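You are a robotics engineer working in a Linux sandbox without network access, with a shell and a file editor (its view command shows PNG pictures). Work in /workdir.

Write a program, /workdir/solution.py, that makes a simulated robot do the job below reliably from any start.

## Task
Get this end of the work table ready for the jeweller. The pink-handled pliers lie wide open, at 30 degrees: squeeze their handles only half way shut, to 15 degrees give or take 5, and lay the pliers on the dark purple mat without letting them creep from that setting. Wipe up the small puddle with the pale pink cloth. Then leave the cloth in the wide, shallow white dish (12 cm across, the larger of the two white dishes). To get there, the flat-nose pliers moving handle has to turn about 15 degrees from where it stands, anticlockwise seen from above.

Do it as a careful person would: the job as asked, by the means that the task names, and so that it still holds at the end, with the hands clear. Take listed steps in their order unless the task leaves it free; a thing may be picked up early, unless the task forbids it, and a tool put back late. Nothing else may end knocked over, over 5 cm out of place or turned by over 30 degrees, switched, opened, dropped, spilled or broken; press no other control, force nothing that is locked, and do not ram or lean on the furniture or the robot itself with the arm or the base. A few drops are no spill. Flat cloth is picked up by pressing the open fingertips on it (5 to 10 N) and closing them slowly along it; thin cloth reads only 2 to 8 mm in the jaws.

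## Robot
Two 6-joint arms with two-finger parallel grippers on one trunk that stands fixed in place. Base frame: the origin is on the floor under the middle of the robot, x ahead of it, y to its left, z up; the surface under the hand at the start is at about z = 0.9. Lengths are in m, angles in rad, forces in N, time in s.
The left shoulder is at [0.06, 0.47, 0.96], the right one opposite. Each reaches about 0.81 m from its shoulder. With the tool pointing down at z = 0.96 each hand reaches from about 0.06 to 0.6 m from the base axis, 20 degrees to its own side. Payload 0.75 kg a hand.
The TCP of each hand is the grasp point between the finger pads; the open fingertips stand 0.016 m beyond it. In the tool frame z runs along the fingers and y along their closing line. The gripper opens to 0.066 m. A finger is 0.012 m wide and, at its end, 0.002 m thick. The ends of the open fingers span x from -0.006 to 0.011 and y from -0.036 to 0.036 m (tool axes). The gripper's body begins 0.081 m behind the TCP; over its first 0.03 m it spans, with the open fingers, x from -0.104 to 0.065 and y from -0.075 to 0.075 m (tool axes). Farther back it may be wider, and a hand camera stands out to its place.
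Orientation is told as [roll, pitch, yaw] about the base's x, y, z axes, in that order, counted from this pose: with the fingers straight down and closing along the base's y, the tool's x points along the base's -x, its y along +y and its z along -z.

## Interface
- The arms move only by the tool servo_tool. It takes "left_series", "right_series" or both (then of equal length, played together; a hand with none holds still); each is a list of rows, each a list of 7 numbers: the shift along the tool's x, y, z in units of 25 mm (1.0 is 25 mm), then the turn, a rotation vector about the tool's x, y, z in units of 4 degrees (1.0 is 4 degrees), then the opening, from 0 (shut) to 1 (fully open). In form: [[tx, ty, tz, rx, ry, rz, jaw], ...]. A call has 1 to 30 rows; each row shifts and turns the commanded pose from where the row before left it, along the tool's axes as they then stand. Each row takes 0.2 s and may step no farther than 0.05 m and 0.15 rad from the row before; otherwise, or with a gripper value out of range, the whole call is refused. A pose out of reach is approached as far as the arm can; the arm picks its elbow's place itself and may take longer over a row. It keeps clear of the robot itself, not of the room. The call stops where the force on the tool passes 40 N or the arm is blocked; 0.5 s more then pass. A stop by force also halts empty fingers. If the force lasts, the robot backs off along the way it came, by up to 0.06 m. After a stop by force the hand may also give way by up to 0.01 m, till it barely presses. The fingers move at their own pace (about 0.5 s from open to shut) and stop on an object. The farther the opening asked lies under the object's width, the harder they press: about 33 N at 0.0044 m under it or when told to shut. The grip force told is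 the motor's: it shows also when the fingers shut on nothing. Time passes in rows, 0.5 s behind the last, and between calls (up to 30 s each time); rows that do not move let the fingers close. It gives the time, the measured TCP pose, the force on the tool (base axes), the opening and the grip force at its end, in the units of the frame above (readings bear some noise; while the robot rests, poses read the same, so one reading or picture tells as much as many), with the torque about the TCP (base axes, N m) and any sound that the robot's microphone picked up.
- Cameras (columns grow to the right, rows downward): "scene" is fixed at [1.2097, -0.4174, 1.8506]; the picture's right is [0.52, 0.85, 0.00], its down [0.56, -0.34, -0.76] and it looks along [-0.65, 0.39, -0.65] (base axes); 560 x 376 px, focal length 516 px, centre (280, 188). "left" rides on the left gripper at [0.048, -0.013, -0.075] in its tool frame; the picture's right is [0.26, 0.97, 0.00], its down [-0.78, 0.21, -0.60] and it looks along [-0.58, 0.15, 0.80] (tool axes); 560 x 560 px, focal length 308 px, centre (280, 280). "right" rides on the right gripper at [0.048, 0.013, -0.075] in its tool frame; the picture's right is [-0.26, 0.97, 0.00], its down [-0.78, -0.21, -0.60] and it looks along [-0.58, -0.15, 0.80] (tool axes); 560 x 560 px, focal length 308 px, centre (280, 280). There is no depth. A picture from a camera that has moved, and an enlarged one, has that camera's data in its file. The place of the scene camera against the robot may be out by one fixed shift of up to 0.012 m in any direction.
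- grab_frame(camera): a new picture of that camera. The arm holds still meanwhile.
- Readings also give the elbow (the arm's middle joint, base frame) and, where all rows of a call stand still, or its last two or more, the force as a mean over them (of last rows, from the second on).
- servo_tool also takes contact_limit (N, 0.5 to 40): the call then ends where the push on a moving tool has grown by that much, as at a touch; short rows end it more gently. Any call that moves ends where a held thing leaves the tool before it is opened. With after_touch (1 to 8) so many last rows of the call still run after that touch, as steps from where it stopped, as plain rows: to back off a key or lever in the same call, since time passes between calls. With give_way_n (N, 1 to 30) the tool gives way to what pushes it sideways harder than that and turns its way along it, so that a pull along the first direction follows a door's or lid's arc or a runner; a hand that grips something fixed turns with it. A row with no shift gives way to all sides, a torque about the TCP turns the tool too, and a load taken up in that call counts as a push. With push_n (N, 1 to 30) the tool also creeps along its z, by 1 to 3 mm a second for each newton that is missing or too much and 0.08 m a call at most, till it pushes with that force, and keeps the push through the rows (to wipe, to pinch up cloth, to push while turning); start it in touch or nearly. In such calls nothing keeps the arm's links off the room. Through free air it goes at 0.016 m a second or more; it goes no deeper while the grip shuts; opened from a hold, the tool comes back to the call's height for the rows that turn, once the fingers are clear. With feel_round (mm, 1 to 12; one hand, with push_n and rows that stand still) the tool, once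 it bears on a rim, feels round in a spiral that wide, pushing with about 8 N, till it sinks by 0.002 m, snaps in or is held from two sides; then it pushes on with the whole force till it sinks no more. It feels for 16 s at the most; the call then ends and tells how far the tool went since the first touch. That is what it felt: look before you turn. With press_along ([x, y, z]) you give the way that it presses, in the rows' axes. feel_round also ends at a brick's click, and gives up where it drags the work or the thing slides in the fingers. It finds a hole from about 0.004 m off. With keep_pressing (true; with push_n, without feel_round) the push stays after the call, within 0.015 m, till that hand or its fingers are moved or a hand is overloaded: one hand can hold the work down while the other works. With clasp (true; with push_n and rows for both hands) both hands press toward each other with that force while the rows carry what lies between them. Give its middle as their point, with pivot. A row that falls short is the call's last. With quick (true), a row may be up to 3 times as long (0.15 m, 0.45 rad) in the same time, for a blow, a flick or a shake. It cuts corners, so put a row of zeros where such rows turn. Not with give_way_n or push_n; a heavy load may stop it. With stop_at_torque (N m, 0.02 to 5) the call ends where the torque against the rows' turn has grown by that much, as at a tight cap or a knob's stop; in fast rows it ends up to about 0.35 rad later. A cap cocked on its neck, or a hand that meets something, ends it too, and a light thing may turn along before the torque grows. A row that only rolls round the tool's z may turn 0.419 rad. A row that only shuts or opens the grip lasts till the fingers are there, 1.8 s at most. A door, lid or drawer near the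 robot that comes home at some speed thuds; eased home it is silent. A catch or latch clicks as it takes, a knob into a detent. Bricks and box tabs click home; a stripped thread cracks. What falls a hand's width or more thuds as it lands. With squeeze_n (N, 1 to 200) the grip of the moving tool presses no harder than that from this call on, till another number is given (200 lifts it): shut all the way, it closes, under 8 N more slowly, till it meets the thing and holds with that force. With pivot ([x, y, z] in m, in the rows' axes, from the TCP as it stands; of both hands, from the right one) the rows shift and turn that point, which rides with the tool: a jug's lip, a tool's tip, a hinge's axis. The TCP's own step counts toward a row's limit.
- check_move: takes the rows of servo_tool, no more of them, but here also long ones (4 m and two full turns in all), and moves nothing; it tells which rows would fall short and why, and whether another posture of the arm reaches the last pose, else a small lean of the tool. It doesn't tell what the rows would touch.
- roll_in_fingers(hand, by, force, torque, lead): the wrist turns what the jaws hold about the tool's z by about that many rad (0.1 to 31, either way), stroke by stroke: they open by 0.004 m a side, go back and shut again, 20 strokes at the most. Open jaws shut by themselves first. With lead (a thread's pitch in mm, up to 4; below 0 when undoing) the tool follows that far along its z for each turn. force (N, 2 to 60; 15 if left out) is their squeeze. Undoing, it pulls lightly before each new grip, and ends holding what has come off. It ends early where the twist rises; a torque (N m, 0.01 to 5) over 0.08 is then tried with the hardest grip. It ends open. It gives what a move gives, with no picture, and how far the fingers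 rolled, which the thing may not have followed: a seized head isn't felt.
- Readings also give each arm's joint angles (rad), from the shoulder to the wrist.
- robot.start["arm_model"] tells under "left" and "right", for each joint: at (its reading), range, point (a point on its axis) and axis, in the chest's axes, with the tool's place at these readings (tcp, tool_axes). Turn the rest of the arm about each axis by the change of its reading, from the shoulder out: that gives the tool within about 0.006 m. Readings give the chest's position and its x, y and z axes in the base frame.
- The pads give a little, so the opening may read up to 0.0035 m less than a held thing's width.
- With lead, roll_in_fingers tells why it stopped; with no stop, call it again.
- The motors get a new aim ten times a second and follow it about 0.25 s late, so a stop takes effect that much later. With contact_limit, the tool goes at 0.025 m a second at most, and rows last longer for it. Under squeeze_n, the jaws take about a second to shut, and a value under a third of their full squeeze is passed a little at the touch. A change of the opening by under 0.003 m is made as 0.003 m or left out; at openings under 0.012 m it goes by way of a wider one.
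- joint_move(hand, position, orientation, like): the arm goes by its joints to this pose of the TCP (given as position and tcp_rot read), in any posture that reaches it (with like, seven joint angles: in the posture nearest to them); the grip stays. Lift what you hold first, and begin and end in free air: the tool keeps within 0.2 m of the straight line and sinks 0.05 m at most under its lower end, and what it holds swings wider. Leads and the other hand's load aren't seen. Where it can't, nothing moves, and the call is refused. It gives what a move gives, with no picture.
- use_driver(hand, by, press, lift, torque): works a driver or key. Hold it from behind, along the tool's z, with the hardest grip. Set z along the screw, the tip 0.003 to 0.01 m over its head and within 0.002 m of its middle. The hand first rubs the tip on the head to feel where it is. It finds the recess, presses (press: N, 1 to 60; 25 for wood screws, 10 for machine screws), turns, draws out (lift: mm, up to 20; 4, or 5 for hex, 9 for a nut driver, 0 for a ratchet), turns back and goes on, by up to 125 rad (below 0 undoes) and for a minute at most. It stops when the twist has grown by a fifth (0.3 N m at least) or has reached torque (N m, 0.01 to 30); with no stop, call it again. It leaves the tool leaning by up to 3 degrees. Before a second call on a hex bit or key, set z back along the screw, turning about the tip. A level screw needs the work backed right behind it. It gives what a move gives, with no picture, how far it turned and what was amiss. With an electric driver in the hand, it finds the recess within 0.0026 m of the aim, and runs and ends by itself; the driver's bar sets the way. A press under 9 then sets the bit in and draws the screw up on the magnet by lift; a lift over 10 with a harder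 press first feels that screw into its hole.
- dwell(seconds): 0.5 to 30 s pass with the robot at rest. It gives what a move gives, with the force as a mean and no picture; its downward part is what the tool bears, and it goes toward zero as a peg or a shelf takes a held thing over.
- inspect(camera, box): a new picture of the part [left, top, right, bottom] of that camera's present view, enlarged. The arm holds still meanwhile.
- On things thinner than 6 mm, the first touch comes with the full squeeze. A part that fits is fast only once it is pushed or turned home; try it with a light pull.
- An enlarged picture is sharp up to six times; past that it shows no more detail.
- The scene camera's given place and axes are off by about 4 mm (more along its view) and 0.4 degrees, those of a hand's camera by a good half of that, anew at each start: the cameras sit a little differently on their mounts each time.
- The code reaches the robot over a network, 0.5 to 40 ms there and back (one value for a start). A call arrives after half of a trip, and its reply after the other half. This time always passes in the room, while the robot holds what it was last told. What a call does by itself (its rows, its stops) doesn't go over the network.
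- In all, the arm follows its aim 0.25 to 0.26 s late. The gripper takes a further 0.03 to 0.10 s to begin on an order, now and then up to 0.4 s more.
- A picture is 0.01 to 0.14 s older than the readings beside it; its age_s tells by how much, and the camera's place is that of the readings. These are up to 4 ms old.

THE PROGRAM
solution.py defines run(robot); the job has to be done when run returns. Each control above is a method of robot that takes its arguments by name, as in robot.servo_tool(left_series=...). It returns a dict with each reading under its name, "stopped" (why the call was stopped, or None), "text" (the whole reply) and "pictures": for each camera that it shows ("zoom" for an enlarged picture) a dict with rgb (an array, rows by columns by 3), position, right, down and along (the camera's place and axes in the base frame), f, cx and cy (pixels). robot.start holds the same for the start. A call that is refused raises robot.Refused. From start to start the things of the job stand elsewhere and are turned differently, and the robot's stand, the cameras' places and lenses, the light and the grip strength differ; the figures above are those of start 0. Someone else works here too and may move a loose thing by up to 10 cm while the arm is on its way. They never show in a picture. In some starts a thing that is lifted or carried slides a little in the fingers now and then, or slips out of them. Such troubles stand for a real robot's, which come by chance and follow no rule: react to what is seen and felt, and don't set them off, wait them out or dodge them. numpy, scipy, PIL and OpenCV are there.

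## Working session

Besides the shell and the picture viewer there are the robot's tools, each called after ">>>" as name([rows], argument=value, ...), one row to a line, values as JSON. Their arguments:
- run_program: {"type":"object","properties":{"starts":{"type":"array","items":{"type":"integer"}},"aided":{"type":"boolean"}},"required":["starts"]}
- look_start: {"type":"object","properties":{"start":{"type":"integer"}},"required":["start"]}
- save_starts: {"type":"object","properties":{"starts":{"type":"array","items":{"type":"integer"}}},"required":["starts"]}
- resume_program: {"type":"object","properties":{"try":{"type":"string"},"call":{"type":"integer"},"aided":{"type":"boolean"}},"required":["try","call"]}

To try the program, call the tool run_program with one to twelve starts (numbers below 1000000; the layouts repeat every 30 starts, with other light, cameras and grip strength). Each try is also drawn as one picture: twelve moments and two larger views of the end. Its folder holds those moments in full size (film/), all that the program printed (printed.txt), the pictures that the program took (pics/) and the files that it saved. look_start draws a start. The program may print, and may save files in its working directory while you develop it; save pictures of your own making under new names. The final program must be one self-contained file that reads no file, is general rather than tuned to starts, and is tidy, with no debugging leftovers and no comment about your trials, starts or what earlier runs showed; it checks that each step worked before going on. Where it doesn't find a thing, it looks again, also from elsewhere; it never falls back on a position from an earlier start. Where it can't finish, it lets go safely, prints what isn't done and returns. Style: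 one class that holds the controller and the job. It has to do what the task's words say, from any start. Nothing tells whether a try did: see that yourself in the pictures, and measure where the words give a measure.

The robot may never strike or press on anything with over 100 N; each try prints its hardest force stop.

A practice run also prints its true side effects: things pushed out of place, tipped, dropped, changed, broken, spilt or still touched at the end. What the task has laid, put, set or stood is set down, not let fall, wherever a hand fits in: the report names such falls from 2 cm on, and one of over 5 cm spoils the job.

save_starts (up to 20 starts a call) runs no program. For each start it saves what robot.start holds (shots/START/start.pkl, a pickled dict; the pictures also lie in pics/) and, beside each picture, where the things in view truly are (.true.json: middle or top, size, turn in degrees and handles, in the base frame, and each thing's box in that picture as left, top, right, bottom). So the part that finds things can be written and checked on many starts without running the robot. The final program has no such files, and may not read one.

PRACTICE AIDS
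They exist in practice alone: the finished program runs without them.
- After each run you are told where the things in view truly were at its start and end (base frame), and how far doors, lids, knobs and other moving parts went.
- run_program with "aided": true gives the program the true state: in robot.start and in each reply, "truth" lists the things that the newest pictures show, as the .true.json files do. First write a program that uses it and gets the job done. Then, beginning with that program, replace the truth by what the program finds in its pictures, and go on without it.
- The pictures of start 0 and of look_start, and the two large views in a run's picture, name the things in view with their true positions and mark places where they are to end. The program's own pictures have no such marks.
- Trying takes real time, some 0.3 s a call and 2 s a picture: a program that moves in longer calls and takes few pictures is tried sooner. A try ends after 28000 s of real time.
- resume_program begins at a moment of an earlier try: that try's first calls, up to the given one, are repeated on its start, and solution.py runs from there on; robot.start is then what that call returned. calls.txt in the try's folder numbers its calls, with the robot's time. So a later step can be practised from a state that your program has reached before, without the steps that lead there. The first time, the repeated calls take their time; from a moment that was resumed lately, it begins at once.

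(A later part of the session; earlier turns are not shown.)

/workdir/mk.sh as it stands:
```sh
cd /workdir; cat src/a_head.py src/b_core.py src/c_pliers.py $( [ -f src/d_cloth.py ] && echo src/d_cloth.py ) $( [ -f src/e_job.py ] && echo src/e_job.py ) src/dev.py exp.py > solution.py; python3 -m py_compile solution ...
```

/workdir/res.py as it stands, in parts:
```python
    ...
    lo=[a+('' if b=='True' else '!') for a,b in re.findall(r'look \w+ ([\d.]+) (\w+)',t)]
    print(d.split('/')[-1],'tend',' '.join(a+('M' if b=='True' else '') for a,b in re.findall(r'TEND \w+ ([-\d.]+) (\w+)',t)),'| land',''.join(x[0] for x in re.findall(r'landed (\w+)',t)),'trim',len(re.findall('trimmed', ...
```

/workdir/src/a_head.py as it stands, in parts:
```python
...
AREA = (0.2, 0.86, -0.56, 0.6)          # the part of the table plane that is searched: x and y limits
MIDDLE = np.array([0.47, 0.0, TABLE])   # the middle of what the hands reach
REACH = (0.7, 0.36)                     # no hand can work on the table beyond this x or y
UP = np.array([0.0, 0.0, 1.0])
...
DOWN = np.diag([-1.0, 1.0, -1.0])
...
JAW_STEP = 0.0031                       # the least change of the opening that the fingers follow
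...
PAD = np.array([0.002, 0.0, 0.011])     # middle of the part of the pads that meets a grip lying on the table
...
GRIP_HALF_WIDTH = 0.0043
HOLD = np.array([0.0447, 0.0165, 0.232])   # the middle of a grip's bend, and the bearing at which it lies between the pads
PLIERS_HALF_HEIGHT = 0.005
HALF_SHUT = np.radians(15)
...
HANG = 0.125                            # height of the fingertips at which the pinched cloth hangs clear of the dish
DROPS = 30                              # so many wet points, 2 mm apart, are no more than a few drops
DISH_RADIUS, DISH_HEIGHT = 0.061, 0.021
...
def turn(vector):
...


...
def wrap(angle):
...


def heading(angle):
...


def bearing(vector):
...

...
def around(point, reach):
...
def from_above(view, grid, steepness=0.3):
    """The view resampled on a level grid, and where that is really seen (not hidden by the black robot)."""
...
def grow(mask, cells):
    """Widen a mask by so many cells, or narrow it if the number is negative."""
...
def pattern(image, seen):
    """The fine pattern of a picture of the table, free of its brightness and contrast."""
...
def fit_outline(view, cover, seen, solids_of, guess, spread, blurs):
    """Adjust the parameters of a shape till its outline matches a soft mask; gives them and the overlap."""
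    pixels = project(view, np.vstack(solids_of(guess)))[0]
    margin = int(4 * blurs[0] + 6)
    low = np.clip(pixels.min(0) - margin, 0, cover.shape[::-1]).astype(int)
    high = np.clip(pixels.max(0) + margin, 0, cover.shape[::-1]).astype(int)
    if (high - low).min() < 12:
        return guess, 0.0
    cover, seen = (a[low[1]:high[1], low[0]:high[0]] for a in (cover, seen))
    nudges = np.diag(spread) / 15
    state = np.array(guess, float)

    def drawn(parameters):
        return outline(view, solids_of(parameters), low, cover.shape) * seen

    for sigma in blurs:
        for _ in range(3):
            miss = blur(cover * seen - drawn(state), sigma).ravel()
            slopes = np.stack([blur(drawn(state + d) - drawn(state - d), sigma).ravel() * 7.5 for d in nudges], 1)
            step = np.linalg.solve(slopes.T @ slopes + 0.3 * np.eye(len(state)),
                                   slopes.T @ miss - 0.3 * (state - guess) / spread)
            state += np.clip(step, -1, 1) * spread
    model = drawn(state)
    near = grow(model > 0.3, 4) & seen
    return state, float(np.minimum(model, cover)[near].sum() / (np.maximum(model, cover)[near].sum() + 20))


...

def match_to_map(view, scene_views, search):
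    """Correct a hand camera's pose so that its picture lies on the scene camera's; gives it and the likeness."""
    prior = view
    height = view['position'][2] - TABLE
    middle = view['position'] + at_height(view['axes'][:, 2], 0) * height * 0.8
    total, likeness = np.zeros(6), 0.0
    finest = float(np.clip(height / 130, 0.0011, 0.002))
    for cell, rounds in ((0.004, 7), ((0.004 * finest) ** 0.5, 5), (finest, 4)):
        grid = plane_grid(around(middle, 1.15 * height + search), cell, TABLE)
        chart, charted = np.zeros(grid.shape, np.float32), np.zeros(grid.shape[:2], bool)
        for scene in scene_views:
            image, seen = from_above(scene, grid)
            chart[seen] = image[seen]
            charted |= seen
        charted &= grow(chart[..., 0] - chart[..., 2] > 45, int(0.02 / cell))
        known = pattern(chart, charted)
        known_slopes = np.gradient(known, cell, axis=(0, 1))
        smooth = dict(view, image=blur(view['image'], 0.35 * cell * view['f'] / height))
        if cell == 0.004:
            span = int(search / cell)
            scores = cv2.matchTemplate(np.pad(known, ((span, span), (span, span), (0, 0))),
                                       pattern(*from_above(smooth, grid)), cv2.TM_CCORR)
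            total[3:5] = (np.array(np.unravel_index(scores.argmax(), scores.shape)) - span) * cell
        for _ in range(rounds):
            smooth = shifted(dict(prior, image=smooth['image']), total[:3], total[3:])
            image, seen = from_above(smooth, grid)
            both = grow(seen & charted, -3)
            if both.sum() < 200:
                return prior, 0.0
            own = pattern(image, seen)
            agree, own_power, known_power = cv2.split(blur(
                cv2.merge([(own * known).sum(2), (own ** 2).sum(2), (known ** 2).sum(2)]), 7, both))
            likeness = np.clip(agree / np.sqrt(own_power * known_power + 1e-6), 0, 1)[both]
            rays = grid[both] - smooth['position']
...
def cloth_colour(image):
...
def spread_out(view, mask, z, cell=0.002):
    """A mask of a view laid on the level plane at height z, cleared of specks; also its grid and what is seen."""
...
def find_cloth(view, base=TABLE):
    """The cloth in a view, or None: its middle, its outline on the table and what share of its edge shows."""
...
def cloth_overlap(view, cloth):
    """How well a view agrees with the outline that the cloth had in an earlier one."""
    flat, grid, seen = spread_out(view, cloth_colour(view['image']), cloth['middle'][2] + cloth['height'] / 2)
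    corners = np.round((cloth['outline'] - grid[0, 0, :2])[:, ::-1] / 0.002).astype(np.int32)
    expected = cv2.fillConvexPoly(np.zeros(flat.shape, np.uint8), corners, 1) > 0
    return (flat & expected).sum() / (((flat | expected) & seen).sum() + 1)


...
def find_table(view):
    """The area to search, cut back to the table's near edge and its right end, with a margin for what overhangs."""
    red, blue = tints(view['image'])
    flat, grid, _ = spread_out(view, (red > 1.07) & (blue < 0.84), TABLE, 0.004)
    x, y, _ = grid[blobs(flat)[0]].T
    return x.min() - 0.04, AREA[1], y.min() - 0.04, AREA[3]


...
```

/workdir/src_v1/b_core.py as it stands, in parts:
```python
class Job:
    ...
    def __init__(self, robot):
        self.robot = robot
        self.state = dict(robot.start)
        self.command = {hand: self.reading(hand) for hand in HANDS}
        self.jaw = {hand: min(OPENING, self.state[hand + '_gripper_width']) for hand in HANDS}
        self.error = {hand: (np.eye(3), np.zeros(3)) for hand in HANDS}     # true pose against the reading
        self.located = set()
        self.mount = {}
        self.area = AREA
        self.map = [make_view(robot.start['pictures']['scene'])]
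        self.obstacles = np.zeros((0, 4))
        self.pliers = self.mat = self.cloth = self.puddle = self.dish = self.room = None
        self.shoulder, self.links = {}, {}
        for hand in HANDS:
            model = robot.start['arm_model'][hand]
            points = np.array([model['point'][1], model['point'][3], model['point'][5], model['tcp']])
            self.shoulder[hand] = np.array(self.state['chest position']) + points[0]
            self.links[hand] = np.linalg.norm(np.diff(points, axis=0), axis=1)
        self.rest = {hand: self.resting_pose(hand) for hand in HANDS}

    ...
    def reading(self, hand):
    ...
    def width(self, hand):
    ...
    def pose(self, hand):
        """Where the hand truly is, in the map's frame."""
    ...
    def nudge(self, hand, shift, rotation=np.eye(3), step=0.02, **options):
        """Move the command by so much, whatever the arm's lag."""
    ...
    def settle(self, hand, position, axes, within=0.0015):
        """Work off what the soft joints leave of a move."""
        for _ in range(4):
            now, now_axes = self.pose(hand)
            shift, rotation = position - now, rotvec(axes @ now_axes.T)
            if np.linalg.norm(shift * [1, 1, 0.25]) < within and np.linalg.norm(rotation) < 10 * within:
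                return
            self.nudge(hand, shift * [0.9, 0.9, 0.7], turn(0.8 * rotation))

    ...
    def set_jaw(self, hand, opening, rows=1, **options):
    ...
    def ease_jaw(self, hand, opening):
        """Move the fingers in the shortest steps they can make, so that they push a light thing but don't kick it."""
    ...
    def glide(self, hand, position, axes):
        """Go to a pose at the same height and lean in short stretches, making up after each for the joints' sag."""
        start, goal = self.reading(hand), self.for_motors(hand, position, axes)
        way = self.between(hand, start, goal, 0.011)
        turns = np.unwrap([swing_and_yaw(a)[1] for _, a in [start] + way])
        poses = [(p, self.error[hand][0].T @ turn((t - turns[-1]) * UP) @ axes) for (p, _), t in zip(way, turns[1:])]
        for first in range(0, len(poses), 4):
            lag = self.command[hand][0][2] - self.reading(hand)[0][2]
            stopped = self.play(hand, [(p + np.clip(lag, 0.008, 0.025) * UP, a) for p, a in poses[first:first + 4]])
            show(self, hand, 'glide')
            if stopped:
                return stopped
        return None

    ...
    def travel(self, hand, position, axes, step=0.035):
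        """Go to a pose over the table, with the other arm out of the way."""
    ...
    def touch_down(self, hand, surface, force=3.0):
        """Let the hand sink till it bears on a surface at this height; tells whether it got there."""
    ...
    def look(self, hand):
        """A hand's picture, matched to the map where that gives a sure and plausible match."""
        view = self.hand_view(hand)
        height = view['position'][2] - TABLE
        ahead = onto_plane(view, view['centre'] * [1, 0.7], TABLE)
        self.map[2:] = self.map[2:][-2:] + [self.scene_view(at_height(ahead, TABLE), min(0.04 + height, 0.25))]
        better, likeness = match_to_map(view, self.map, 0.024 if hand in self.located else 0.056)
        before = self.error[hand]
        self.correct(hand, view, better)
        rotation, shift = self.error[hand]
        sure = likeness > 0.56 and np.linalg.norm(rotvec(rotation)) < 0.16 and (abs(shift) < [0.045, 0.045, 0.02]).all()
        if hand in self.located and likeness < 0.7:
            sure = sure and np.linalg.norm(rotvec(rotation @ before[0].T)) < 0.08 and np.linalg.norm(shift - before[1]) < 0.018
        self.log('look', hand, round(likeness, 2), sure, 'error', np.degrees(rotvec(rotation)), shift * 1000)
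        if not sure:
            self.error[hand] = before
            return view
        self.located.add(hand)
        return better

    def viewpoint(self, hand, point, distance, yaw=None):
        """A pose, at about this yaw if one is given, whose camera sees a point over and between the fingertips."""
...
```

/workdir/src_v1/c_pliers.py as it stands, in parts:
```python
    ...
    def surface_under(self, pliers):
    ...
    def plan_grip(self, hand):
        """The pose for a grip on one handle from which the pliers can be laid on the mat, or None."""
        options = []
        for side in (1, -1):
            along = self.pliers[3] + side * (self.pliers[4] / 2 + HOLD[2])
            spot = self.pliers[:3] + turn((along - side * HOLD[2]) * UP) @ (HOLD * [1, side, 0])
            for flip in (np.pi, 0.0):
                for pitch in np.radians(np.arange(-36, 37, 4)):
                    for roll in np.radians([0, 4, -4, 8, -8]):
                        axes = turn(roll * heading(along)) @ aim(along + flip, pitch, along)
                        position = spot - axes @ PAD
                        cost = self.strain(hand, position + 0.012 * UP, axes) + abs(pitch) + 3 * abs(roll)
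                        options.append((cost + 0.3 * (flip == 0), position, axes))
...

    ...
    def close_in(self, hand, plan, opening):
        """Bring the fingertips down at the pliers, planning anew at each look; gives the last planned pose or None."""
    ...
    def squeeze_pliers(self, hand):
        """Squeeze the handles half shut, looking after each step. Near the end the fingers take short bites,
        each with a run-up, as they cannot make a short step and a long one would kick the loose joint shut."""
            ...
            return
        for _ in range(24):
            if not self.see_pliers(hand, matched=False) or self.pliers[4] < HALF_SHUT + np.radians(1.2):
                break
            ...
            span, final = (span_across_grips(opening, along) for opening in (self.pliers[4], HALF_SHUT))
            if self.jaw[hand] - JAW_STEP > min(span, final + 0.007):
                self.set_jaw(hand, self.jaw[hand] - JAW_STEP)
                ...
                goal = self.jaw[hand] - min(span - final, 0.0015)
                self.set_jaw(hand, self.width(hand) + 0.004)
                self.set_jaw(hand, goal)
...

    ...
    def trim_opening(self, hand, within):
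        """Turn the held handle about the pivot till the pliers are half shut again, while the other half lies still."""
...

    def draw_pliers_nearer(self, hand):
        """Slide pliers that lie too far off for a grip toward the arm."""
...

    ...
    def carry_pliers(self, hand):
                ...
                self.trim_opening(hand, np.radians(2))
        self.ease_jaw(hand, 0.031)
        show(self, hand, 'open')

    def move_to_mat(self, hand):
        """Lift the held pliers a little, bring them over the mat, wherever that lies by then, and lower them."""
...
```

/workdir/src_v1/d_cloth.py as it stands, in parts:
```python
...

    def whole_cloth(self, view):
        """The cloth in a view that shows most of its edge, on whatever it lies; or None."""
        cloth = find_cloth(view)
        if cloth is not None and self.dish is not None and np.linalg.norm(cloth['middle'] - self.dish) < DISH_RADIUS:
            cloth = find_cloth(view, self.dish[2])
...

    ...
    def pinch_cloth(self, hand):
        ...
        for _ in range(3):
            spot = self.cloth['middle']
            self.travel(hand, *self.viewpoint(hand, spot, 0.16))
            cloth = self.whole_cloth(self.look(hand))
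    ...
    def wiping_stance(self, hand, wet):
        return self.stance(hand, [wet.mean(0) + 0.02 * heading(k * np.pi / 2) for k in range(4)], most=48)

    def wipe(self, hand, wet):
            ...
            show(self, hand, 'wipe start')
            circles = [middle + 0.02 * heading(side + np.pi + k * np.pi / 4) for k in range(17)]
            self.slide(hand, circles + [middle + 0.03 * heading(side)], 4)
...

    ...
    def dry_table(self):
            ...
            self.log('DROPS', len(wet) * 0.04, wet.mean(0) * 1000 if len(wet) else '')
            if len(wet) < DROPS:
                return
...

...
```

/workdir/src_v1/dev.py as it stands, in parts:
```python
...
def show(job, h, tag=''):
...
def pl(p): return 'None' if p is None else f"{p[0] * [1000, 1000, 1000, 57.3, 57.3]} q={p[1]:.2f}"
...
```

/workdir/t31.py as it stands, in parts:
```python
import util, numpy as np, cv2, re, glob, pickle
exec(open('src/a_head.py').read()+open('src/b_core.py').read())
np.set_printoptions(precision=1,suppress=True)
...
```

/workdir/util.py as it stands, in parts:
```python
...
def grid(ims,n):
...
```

```bash
cd /workdir && cat > t32.py <<'E'
import re,glob,sys,numpy as np
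exec(open('src/a_head.py').read())
np.set_printoptions(precision=1,suppress=True)
num=r'-?\d+\.?\d*'
def nums(s): return [float(x) for x in re.findall(num,s)]
for pat in sys.argv[1:]:
  for d in sorted(glob.glob(f'runs/{pat}_start*')):
    lines=open(d+'/dev.txt').read().split('\n'); pl=None; land=None; ev=[]
    for l in lines:
        m=re.search(r'pliers \(array\(\[([^]]*)\]',l)
        if m: pl=np.array(nums(m[1]))/[1000,1000,1000,57.3,57.3]
        m=re.search(r'\] (landed \w+|eased|gripped) p \[([^]]*)\] swing \[([^]]*)\] yaw (\S+).* w (\S+) .*open (\S+) yaw (\S+) tilt (\S+)',l)
        if m:
            p=np.array(nums(m[2]))/1000; sw=np.radians(nums(m[3])+[0]); ax=turn(sw)@turn(np.radians(float(m[4]))*UP)@DOWN
            pad=p+ax@PAD
            best=None
            for side in (1,-1):
                along=pl[3]+side*(pl[4]/2+HOLD[2]); spot=pl[:3]+turn((along-side*HOLD[2])*UP)@(HOLD*[1,side,0])
                dd=pad-spot; out=dd@heading(along+side*np.pi/2); fw=dd@heading(along)
                skew=np.degrees(wrap(2*(bearing(ax[:,0])-along))/2)*side
                if best is None or abs(out)<abs(best[0]): best=(out,fw,skew,np.degrees(np.arcsin(ax[2,1])),np.degrees(np.arcsin(ax[2,0])))
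            if m[1].startswith('landed'): land=(best,float(m[6]))
            elif m[1]=='gripped':
                print(d[5:],'out %.1f -> %.1f fw %.1f skew %.1f roll %.1f pitch %.0f'%(land[0][0]*1000,best[0]*1000,land[0][1]*1000,*land[0][2:]),'| open %.1f change %.1f'%(land[1],float(m[6])-land[1]),'w',m[5],'tilt',m[8])
E
python3 t32.py 020 024
```

```text
020_start0 out -1.1 -> -1.3 fw -1.2 skew -0.2 roll 8.9 pitch -0 | open 8.8 change -1.0 w 13.3 tilt 8
020_start0 out -3.3 -> -2.3 fw -1.2 skew -0.3 roll 5.2 pitch -4 | open 9.6 change 0.3 w 13.3 tilt 3
020_start12 out -1.1 -> -0.8 fw -0.1 skew -0.4 roll 0.1 pitch -0 | open 16.8 change -0.2 w 13.5 tilt 0
020_start2 out -0.0 -> 3.2 fw 0.4 skew -0.5 roll -0.1 pitch 28 | open 15.1 change 3.3 w 13.1 tilt 1
020_start22 out 1.6 -> 4.6 fw 2.2 skew 0.1 roll 0.3 pitch 25 | open 15.7 change 4.8 w 13.5 tilt 0
020_start3 out -2.4 -> 0.6 fw 0.1 skew -0.1 roll 1.1 pitch -0 | open 16.3 change 1.0 w 13.5 tilt 0
020_start3 out -3.5 -> -1.3 fw 0.6 skew 0.1 roll 1.0 pitch 0 | open 16.7 change 0.7 w 13.5 tilt 0
020_start31 out -0.0 -> 5.8 fw 0.1 skew -0.4 roll -0.0 pitch 16 | open 15.1 change 3.2 w 13.3 tilt 0
024_start10 out -0.6 -> -0.1 fw -0.1 skew 0.1 roll -0.1 pitch 0 | open 13.8 change 0.3 w 13.6 tilt 0
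024_start13 out -1.5 -> -2.8 fw 0.6 skew -0.1 roll -0.1 pitch 21 | open 16.0 change -3.4 w 13.6 tilt 0
024_start14 out -0.1 -> -0.5 fw -0.7 skew -0.0 roll -0.2 pitch -0 | open 15.7 change 0.3 w 13.4 tilt 0
024_start15 out -0.4 -> 1.5 fw 1.1 skew 0.2 roll 0.1 pitch 25 | open 16.0 change 2.4 w 13.3 tilt 0
024_start4 out 1.5 -> 4.3 fw -0.1 skew 0.1 roll -0.1 pitch 0 | open 17.1 change 3.8 w 13.6 tilt 0
024_start5 out 0.3 -> 0.3 fw 1.0 skew 0.2 roll 0.4 pitch 5 | open 15.2 change 0.6 w 13.4 tilt 0
024_start6 out -0.5 -> 1.2 fw -0.1 skew 0.2 roll 0.1 pitch 0 | open 12.6 change 1.6 w 13.4 tilt 0
024_start7 out -0.4 -> -1.4 fw -0.6 skew 0.1 roll 0.1 pitch 0 | open 15.2 change 0.2 w 13.4 tilt 0
024_start8 out -1.6 -> -0.4 fw -0.5 skew -0.1 roll 0.5 pitch -0 | open 14.0 change 0.1 w 13.4 tilt 0
024_start9 out -1.3 -> -3.0 fw 0.3 skew 0.3 roll 0.3 pitch 20 | open 16.2 change -1.6 w 13.4 tilt 0
```

```bash
cd /workdir && cat > t33.py <<'E'
import re,glob,sys,numpy as np
for pat in sys.argv[1:]:
  for d in sorted(glob.glob(f'runs/{pat}_start*')):
    lag=[]; out=''
    for l in open(d+'/dev.txt'):
        m=re.search(r'sink \[[^]]*\] (\S+)',l)
        if m: lag.append(float(m[1]))
        m=re.search(r'\] (landed \w+|eased|gripped) p \[([^]]*)\].* F \[([^]]*)\]',l)
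        if m:
            if m[1].startswith('landed'): out=f'lag {lag[-3:]} '; lag=[]
            out+=f"| z {m[2].split()[2]} Fz {m[3].split(',')[2]} "
            if m[1]=='gripped': print(d[5:],out)
E
python3 t33.py 024; sed -n '/def close_in/,/def squeeze/p' src/c_pliers.py | tail -8; grep -n "eased" runs/024_start4/dev.txt | cut -c1-30; python3 t26.py 024_start4 right 76 88 2>&1 | cut -c1-220 | head -30
```

```text
024_start10 lag [-2.3, -2.8, -1.0] | z 914.8 Fz  4.9 | z 914.8 Fz  6.4 | z 914.8 Fz  7.7 
024_start13 lag [-9.6, -5.0, -6.3] | z 915.7 Fz  2.5 | z 915.7 Fz  -4.5 | z 915.8 Fz  0.2 
024_start14 lag [-5.5, -6.5, -2.6] | z 915.1 Fz  2.5 | z 915.1 Fz  3.0 | z 915.1 Fz  2.6 
024_start15 lag [-2.9, -2.3, -3.9] | z 916. Fz  6.6 | z 915.9 Fz  -5.3 | z 916.1 Fz  -0.3 
024_start4 lag [3.2, 2.3, 6.1] | z 915.4 Fz  7.7 | z 915.3 Fz  13.0 | z 915.3 Fz  10.3 
024_start5 lag [3.6, -0.0, -1.6] | z 915.6 Fz  0.8 | z 915.5 Fz  6.8 | z 915.5 Fz  7.8 
024_start6 lag [-6.8, -7.4, -8.5] | z 915.4 Fz  8.9 | z 915.1 Fz  11.8 | z 915.1 Fz  15.8 
024_start7 lag [-0.8, -0.4, 1.3] | z 915.4 Fz  5.9 | z 915.5 Fz  1.1 | z 915.4 Fz  0.6 
024_start8 lag [4.1, 3.2, 2.0] | z 914.7 Fz  4.7 | z 914.4 Fz  -0.3 | z 914.5 Fz  -0.4 
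024_start9 lag [-7.0, -7.1, -5.5] | z 915.9 Fz  12.6 | z 915.8 Fz  11.4 | z 915.8 Fz  9.3 
        if step is None or np.linalg.norm((self.pose(hand)[0] - step[0])[:2]) > 0.012:
            return None
        self.sink(hand, step[0] + 0.003 * UP, step[1])
        landed = self.touch_down(hand, self.surface_under(self.pliers))
        show(self, hand, f'landed {landed}')
        return step if landed else None

    def squeeze_pliers(self, hand):
73:[112s #84] eased p [ 486.1 
76 servo_tool {} (2, array([-0.  , -0.03,  0.71,  0.  ,  0.  ,  0.  ])) [ 506.3 -202.5  934.7] [   1.09    0.   -107.09] [ 0.55  0.61  0.    1.09 -0.01  1.43  2.42] 0.0326 None
77 servo_tool {} (1, array([ 0.05,  0.01,  0.01, -0.06,  0.12,  0.06])) [ 507.2 -202.1  930.9] [   1.2     0.11 -107.09] [ 0.55  0.61  0.    1.1  -0.01  1.42  2.42] 0.0326 None
78 grab_frame {'camera': 'right'} ['stopped', 'text', 'taken']
79 servo_tool {} (1, array([ 0.02, -0.01,  0.16, -0.04,  0.1 ,  0.05])) [ 508.2 -201.7  927.8] [   1.38    0.4  -107.6 ] [ 0.55  0.61  0.    1.1  -0.01  1.4   2.42] 0.0326 None
80 servo_tool {} (1, array([-0.  , -0.04,  0.16,  0.  ,  0.05, -0.05])) [ 505.9 -200.7  920. ] [   1.09    0.57 -107.2 ] [ 0.55  0.61  0.    1.13 -0.01  1.38  2.42] 0.0326 None
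81 servo_tool {'push_n': 3.0} (5, array([0., 0., 0., 0., 0., 0.])) [ 506.1 -200.9  916.2] [   1.26    0.92 -107.2 ] [ 0.55  0.61  0.    1.15 -0.01  1.36  2.42] 0.0328 None
82 servo_tool {'push_n': 3.0} (4, array([0., 0., 0., 0., 0., 0.])) [ 505.9 -201.   916.3] [   1.26    0.92 -107.2 ] [ 0.55  0.61  0.    1.15 -0.01  1.36  2.42] 0.0328 None
83 servo_tool {} (18, array([0., 0., 0., 0., 0., 0.])) [ 503.7 -199.1  916.2] [   0.97    0.8  -106.86] [ 0.55  0.61  0.    1.15 -0.01  1.36  2.42] 0.0144 None
84 servo_tool {} (1, array([0., 0., 0., 0., 0., 0.])) [ 503.7 -199.   916.2] [   0.97    0.8  -106.86] [ 0.55  0.61  0.    1.15 -0.    1.36  2.42] 0.0136 None
85 grab_frame {'camera': 'right'} ['stopped', 'text', 'taken']
86 servo_tool {} (7, array([ 0.02,  0.17,  0.  , -0.02, -0.03,  1.29])) [ 505.9 -200.   916.3] [   0.97    0.92 -111.78] [ 0.55  0.61  0.    1.14 -0.01  1.36  2.5 ] 0.0136 None
87 grab_frame {'camera': 'right'} ['stopped', 'text', 'taken']
```

```bash
cd /workdir && cat > ed.py <<'E'
def sub(path, old, new, count=1):
    s=open('/workdir/src/'+path).read()
    assert s.count(old)>=1, (path, old[:60])
    assert count!=1 or s.count(old)==1, ('many', path, old[:60])
    open('/workdir/src/'+path,'w').write(s.replace(old,new))
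def between(path, a, b, new):
    s=open('/workdir/src/'+path).read()
    i=s.index(a); j=s.index(b,i) if b else len(s)
    open('/workdir/src/'+path,'w').write(s[:i]+new+s[j:])
E
python3 - <<'E'
from ed import *
# matching without the heaped cloth
sub('a_head.py','''def match_to_map(view, scene_views, search):
    """Correct a hand camera's pose so that its picture lies on the scene camera's; gives it and the likeness."""
    prior = view
''','''def match_to_map(view, scene_views, search, heaped):
    """Correct a hand camera's pose so that its picture lies on the scene camera's; gives it and the likeness.
    Once the cloth is heaped it is left out, as it then looks different from each side."""
    def flat(source):
        image, seen = from_above(source, grid)
        return image, seen & ~grow(cloth_colour(image) & heaped, int(0.008 / cell))

    prior = view
''')
sub('a_head.py','image, seen = from_above(scene, grid)','image, seen = flat(scene)')
sub('a_head.py','pattern(*from_above(smooth, grid))','pattern(*flat(smooth))')
sub('a_head.py','image, seen = from_above(smooth, grid)','image, seen = flat(smooth)')
sub('b_core.py','''        better, likeness = match_to_map(view, self.map, 0.024 if hand in self.located else 0.056)
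''','''        better, likeness = match_to_map(view, self.map, 0.024 if hand in self.located else 0.056,
                                        self.cloth is not None and self.cloth['height'] > 0.02)
''')
# the cloth only on the table and, for a hand's camera, near where it is expected
sub('d_cloth.py','''    def whole_cloth(self, view):
        """The cloth in a view that shows most of its edge, on whatever it lies; or None."""
        cloth = find_cloth(view)
''','''    def whole_cloth(self, view, near=None):
        """The cloth in a view that shows most of its edge, on whatever it lies; or None."""
        area = np.array([self.area[0] + MARGIN, REACH[0] + 0.08, self.area[2] + MARGIN, REACH[1] + 0.08])
        if near is not None:
            area = np.clip(around(near, 0.19), area[[0, 0, 2, 2]], area[[1, 1, 3, 3]])
        view = dict(view, area=area)
        cloth = find_cloth(view)
''')
sub('a_head.py','return x.min() - 0.04, AREA[1], y.min() - 0.04, AREA[3]','return x.min() - MARGIN, AREA[1], y.min() - MARGIN, AREA[3]')
sub('a_head.py','''MIDDLE = np.array''','''MARGIN = 0.04                           # how far beyond the table's edge it reaches
MIDDLE = np.array''')
between('d_cloth.py','''        for _ in range(3):
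            spot = self.cloth['middle']''','''        spot = self.cloth['middle']
        axes = self.upright''','''        for distance in (0.16, 0.22, 0.19):
            spot = self.cloth['middle']
            self.travel(hand, *self.viewpoint(hand, spot, distance))
            self.cloth = self.whole_cloth(self.look(hand), spot) or self.whole_cloth(self.map[-1], spot) or self.cloth
            if hand in self.located and np.linalg.norm(self.cloth['middle'] - spot) < 0.04:
                break
''')
sub('a_head.py','''    flat, grid, seen = spread_out(view, cloth_colour(view['image']), cloth['middle'][2] + cloth['height'] / 2)
''','''    flat, grid, seen = spread_out(dict(view, area=around(cloth['middle'], 0.14)), cloth_colour(view['image']),
                                  cloth['middle'][2] + cloth['height'] / 2)
    seen &= (grid[..., 0] > view['area'][0] + MARGIN) & (grid[..., 1] > view['area'][2] + MARGIN)
''')
sub('a_head.py','return (flat & expected).sum() / (','return (flat & expected & seen).sum() / (')
# wiping
sub('a_head.py','DROPS = 30                              # so many wet points, 2 mm apart, are no more than a few drops','DROPS = 10                              # so many wet points, 2 mm apart, are no more than a drop or two')
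sub('d_cloth.py','''        for _ in range(4):
            costs''','''        for wipes in range(1, 5):
            costs''')
sub('d_cloth.py','if len(wet) < DROPS:','if len(wet) < DROPS * wipes:')
sub('d_cloth.py','[wet.mean(0) + 0.02 * heading','[wet.mean(0) + 0.026 * heading')
sub('d_cloth.py','''circles = [middle + 0.02 * heading(side + np.pi + k * np.pi / 4) for k in range(17)]''','''circles = [middle + (0.018 if k < 8 else 0.03) * heading(side + np.pi + k * np.pi / 4) for k in range(19)]''')
# unloading the fingertips
sub('c_pliers.py','''        landed = self.touch_down(hand, self.surface_under(self.pliers))
''','''        lag = self.command[hand][0][2] - self.reading(hand)[0][2]
        landed = self.touch_down(hand, self.surface_under(self.pliers))
        # Fingertips that bear on the table drag the soft arm aside as they close.
        self.nudge(hand, np.clip(lag + 0.008, 0.004, 0.012) * UP)
''')
between('c_pliers.py','''            if self.jaw[hand] - JAW_STEP > min(span''','''                self.set_jaw(hand, self.width(hand) + 0.004)''','''            if self.jaw[hand] - JAW_STEP > span + 0.001:
                self.set_jaw(hand, self.jaw[hand] - JAW_STEP)
            else:
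                goal = self.jaw[hand] - np.clip(0.6 * (span - final), 0.0006, 0.0015)
''')
sub('c_pliers.py','for _ in range(24):','for _ in range(30):')
sub('c_pliers.py','''looking after each step. Near the end the fingers take short bites,''','''looking after each step. Once in touch the fingers take short bites,''')
sub('a_head.py','HOLD = np.array([0.0447, 0.0165, 0.232])','HOLD = np.array([0.0447, 0.016, 0.232])')
sub('c_pliers.py','''        """The pose for a grip on one handle from which the pliers can be laid on the mat, or None."""
        options = []
        for side in (1, -1):
            along = self.pliers[3] + side * (self.pliers[4] / 2 + HOLD[2])
''','''        """The pose for a grip on one handle from which the pliers can be laid on the mat, or None.
        The fingers close where that handle lies when the pliers are just half shut."""
        options = []
        for side in (1, -1):
            along = self.pliers[3] + side * (HALF_SHUT - self.pliers[4] / 2 + HOLD[2])
''')
E
sed -n '/def trim_opening/,/def draw/p' src/c_pliers.py | head -5; grep -n "def carry_pliers" -A 20 src/c_pliers.py | head -3
```

```text
    def trim_opening(self, hand, within):
        """Turn the held handle about the pivot till the pliers are half shut again, while the other half lies still."""
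        before = self.pliers
        for turns in range(6):
            if not self.see_pliers(hand, matched=False):
199:    def carry_pliers(self, hand):
200-        """Take the pliers by one handle, which leaves their joint unloaded, and set them down on the mat."""
201-        if self.close_in(hand, self.plan_grip, 0.033) is None:
```

```bash
cd /workdir && python3 - <<'E'
from ed import *
between('c_pliers.py','    def trim_opening(','    def draw_pliers_nearer','')
between('c_pliers.py','''        if self.close_in(hand, self.plan_grip, 0.033) is None:''','''        self.ease_jaw(hand, 0.031)''','''        step = self.close_in(hand, self.plan_grip, 0.031)
        if step is None:
            return
        self.ease_jaw(hand, 0.0135)
        show(self, hand, 'eased')
        self.set_jaw(hand, 0.0)
        show(self, hand, 'gripped')
        # A grip that lies off its place has turned the handle with it; each new try is judged less strictly.
        position, axes = self.pose(hand)
        aside = abs((position + axes @ PAD - step[0] - step[1] @ PAD) @ axes[:, 1])
        self.grips += 1
        self.log('aside', round(aside * 1000, 1))
        if 0.006 < self.width(hand) < 0.018 and aside < 0.002 + 0.0008 * self.grips:
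            self.move_to_mat(hand)
''')
sub('b_core.py','''        self.mount = {}
''','''        self.mount = {}
        self.grips = 0
''')
E
sed -i "s/'trim',len(re.findall('trimmed',t))/'aside',' '.join(re.findall(r'aside (\\\\S+)',t))/" res.py; sh mk.sh; cat res.py | tail -1 | cut -c1-330
```

```text
    print(d.split('/')[-1],'tend',' '.join(a+('M' if b=='True' else '') for a,b in re.findall(r'TEND \w+ ([-\d.]+) (\w+)',t)),'| land',''.join(x[0] for x in re.findall(r'landed (\w+)',t)),'aside',' '.join(re.findall(r'aside (\S+)',t)),'drawn',len(re.findall('drawn',t)),'pinch',len(re.findall('pinched',t)),'drops',re.findall(r'DR
```

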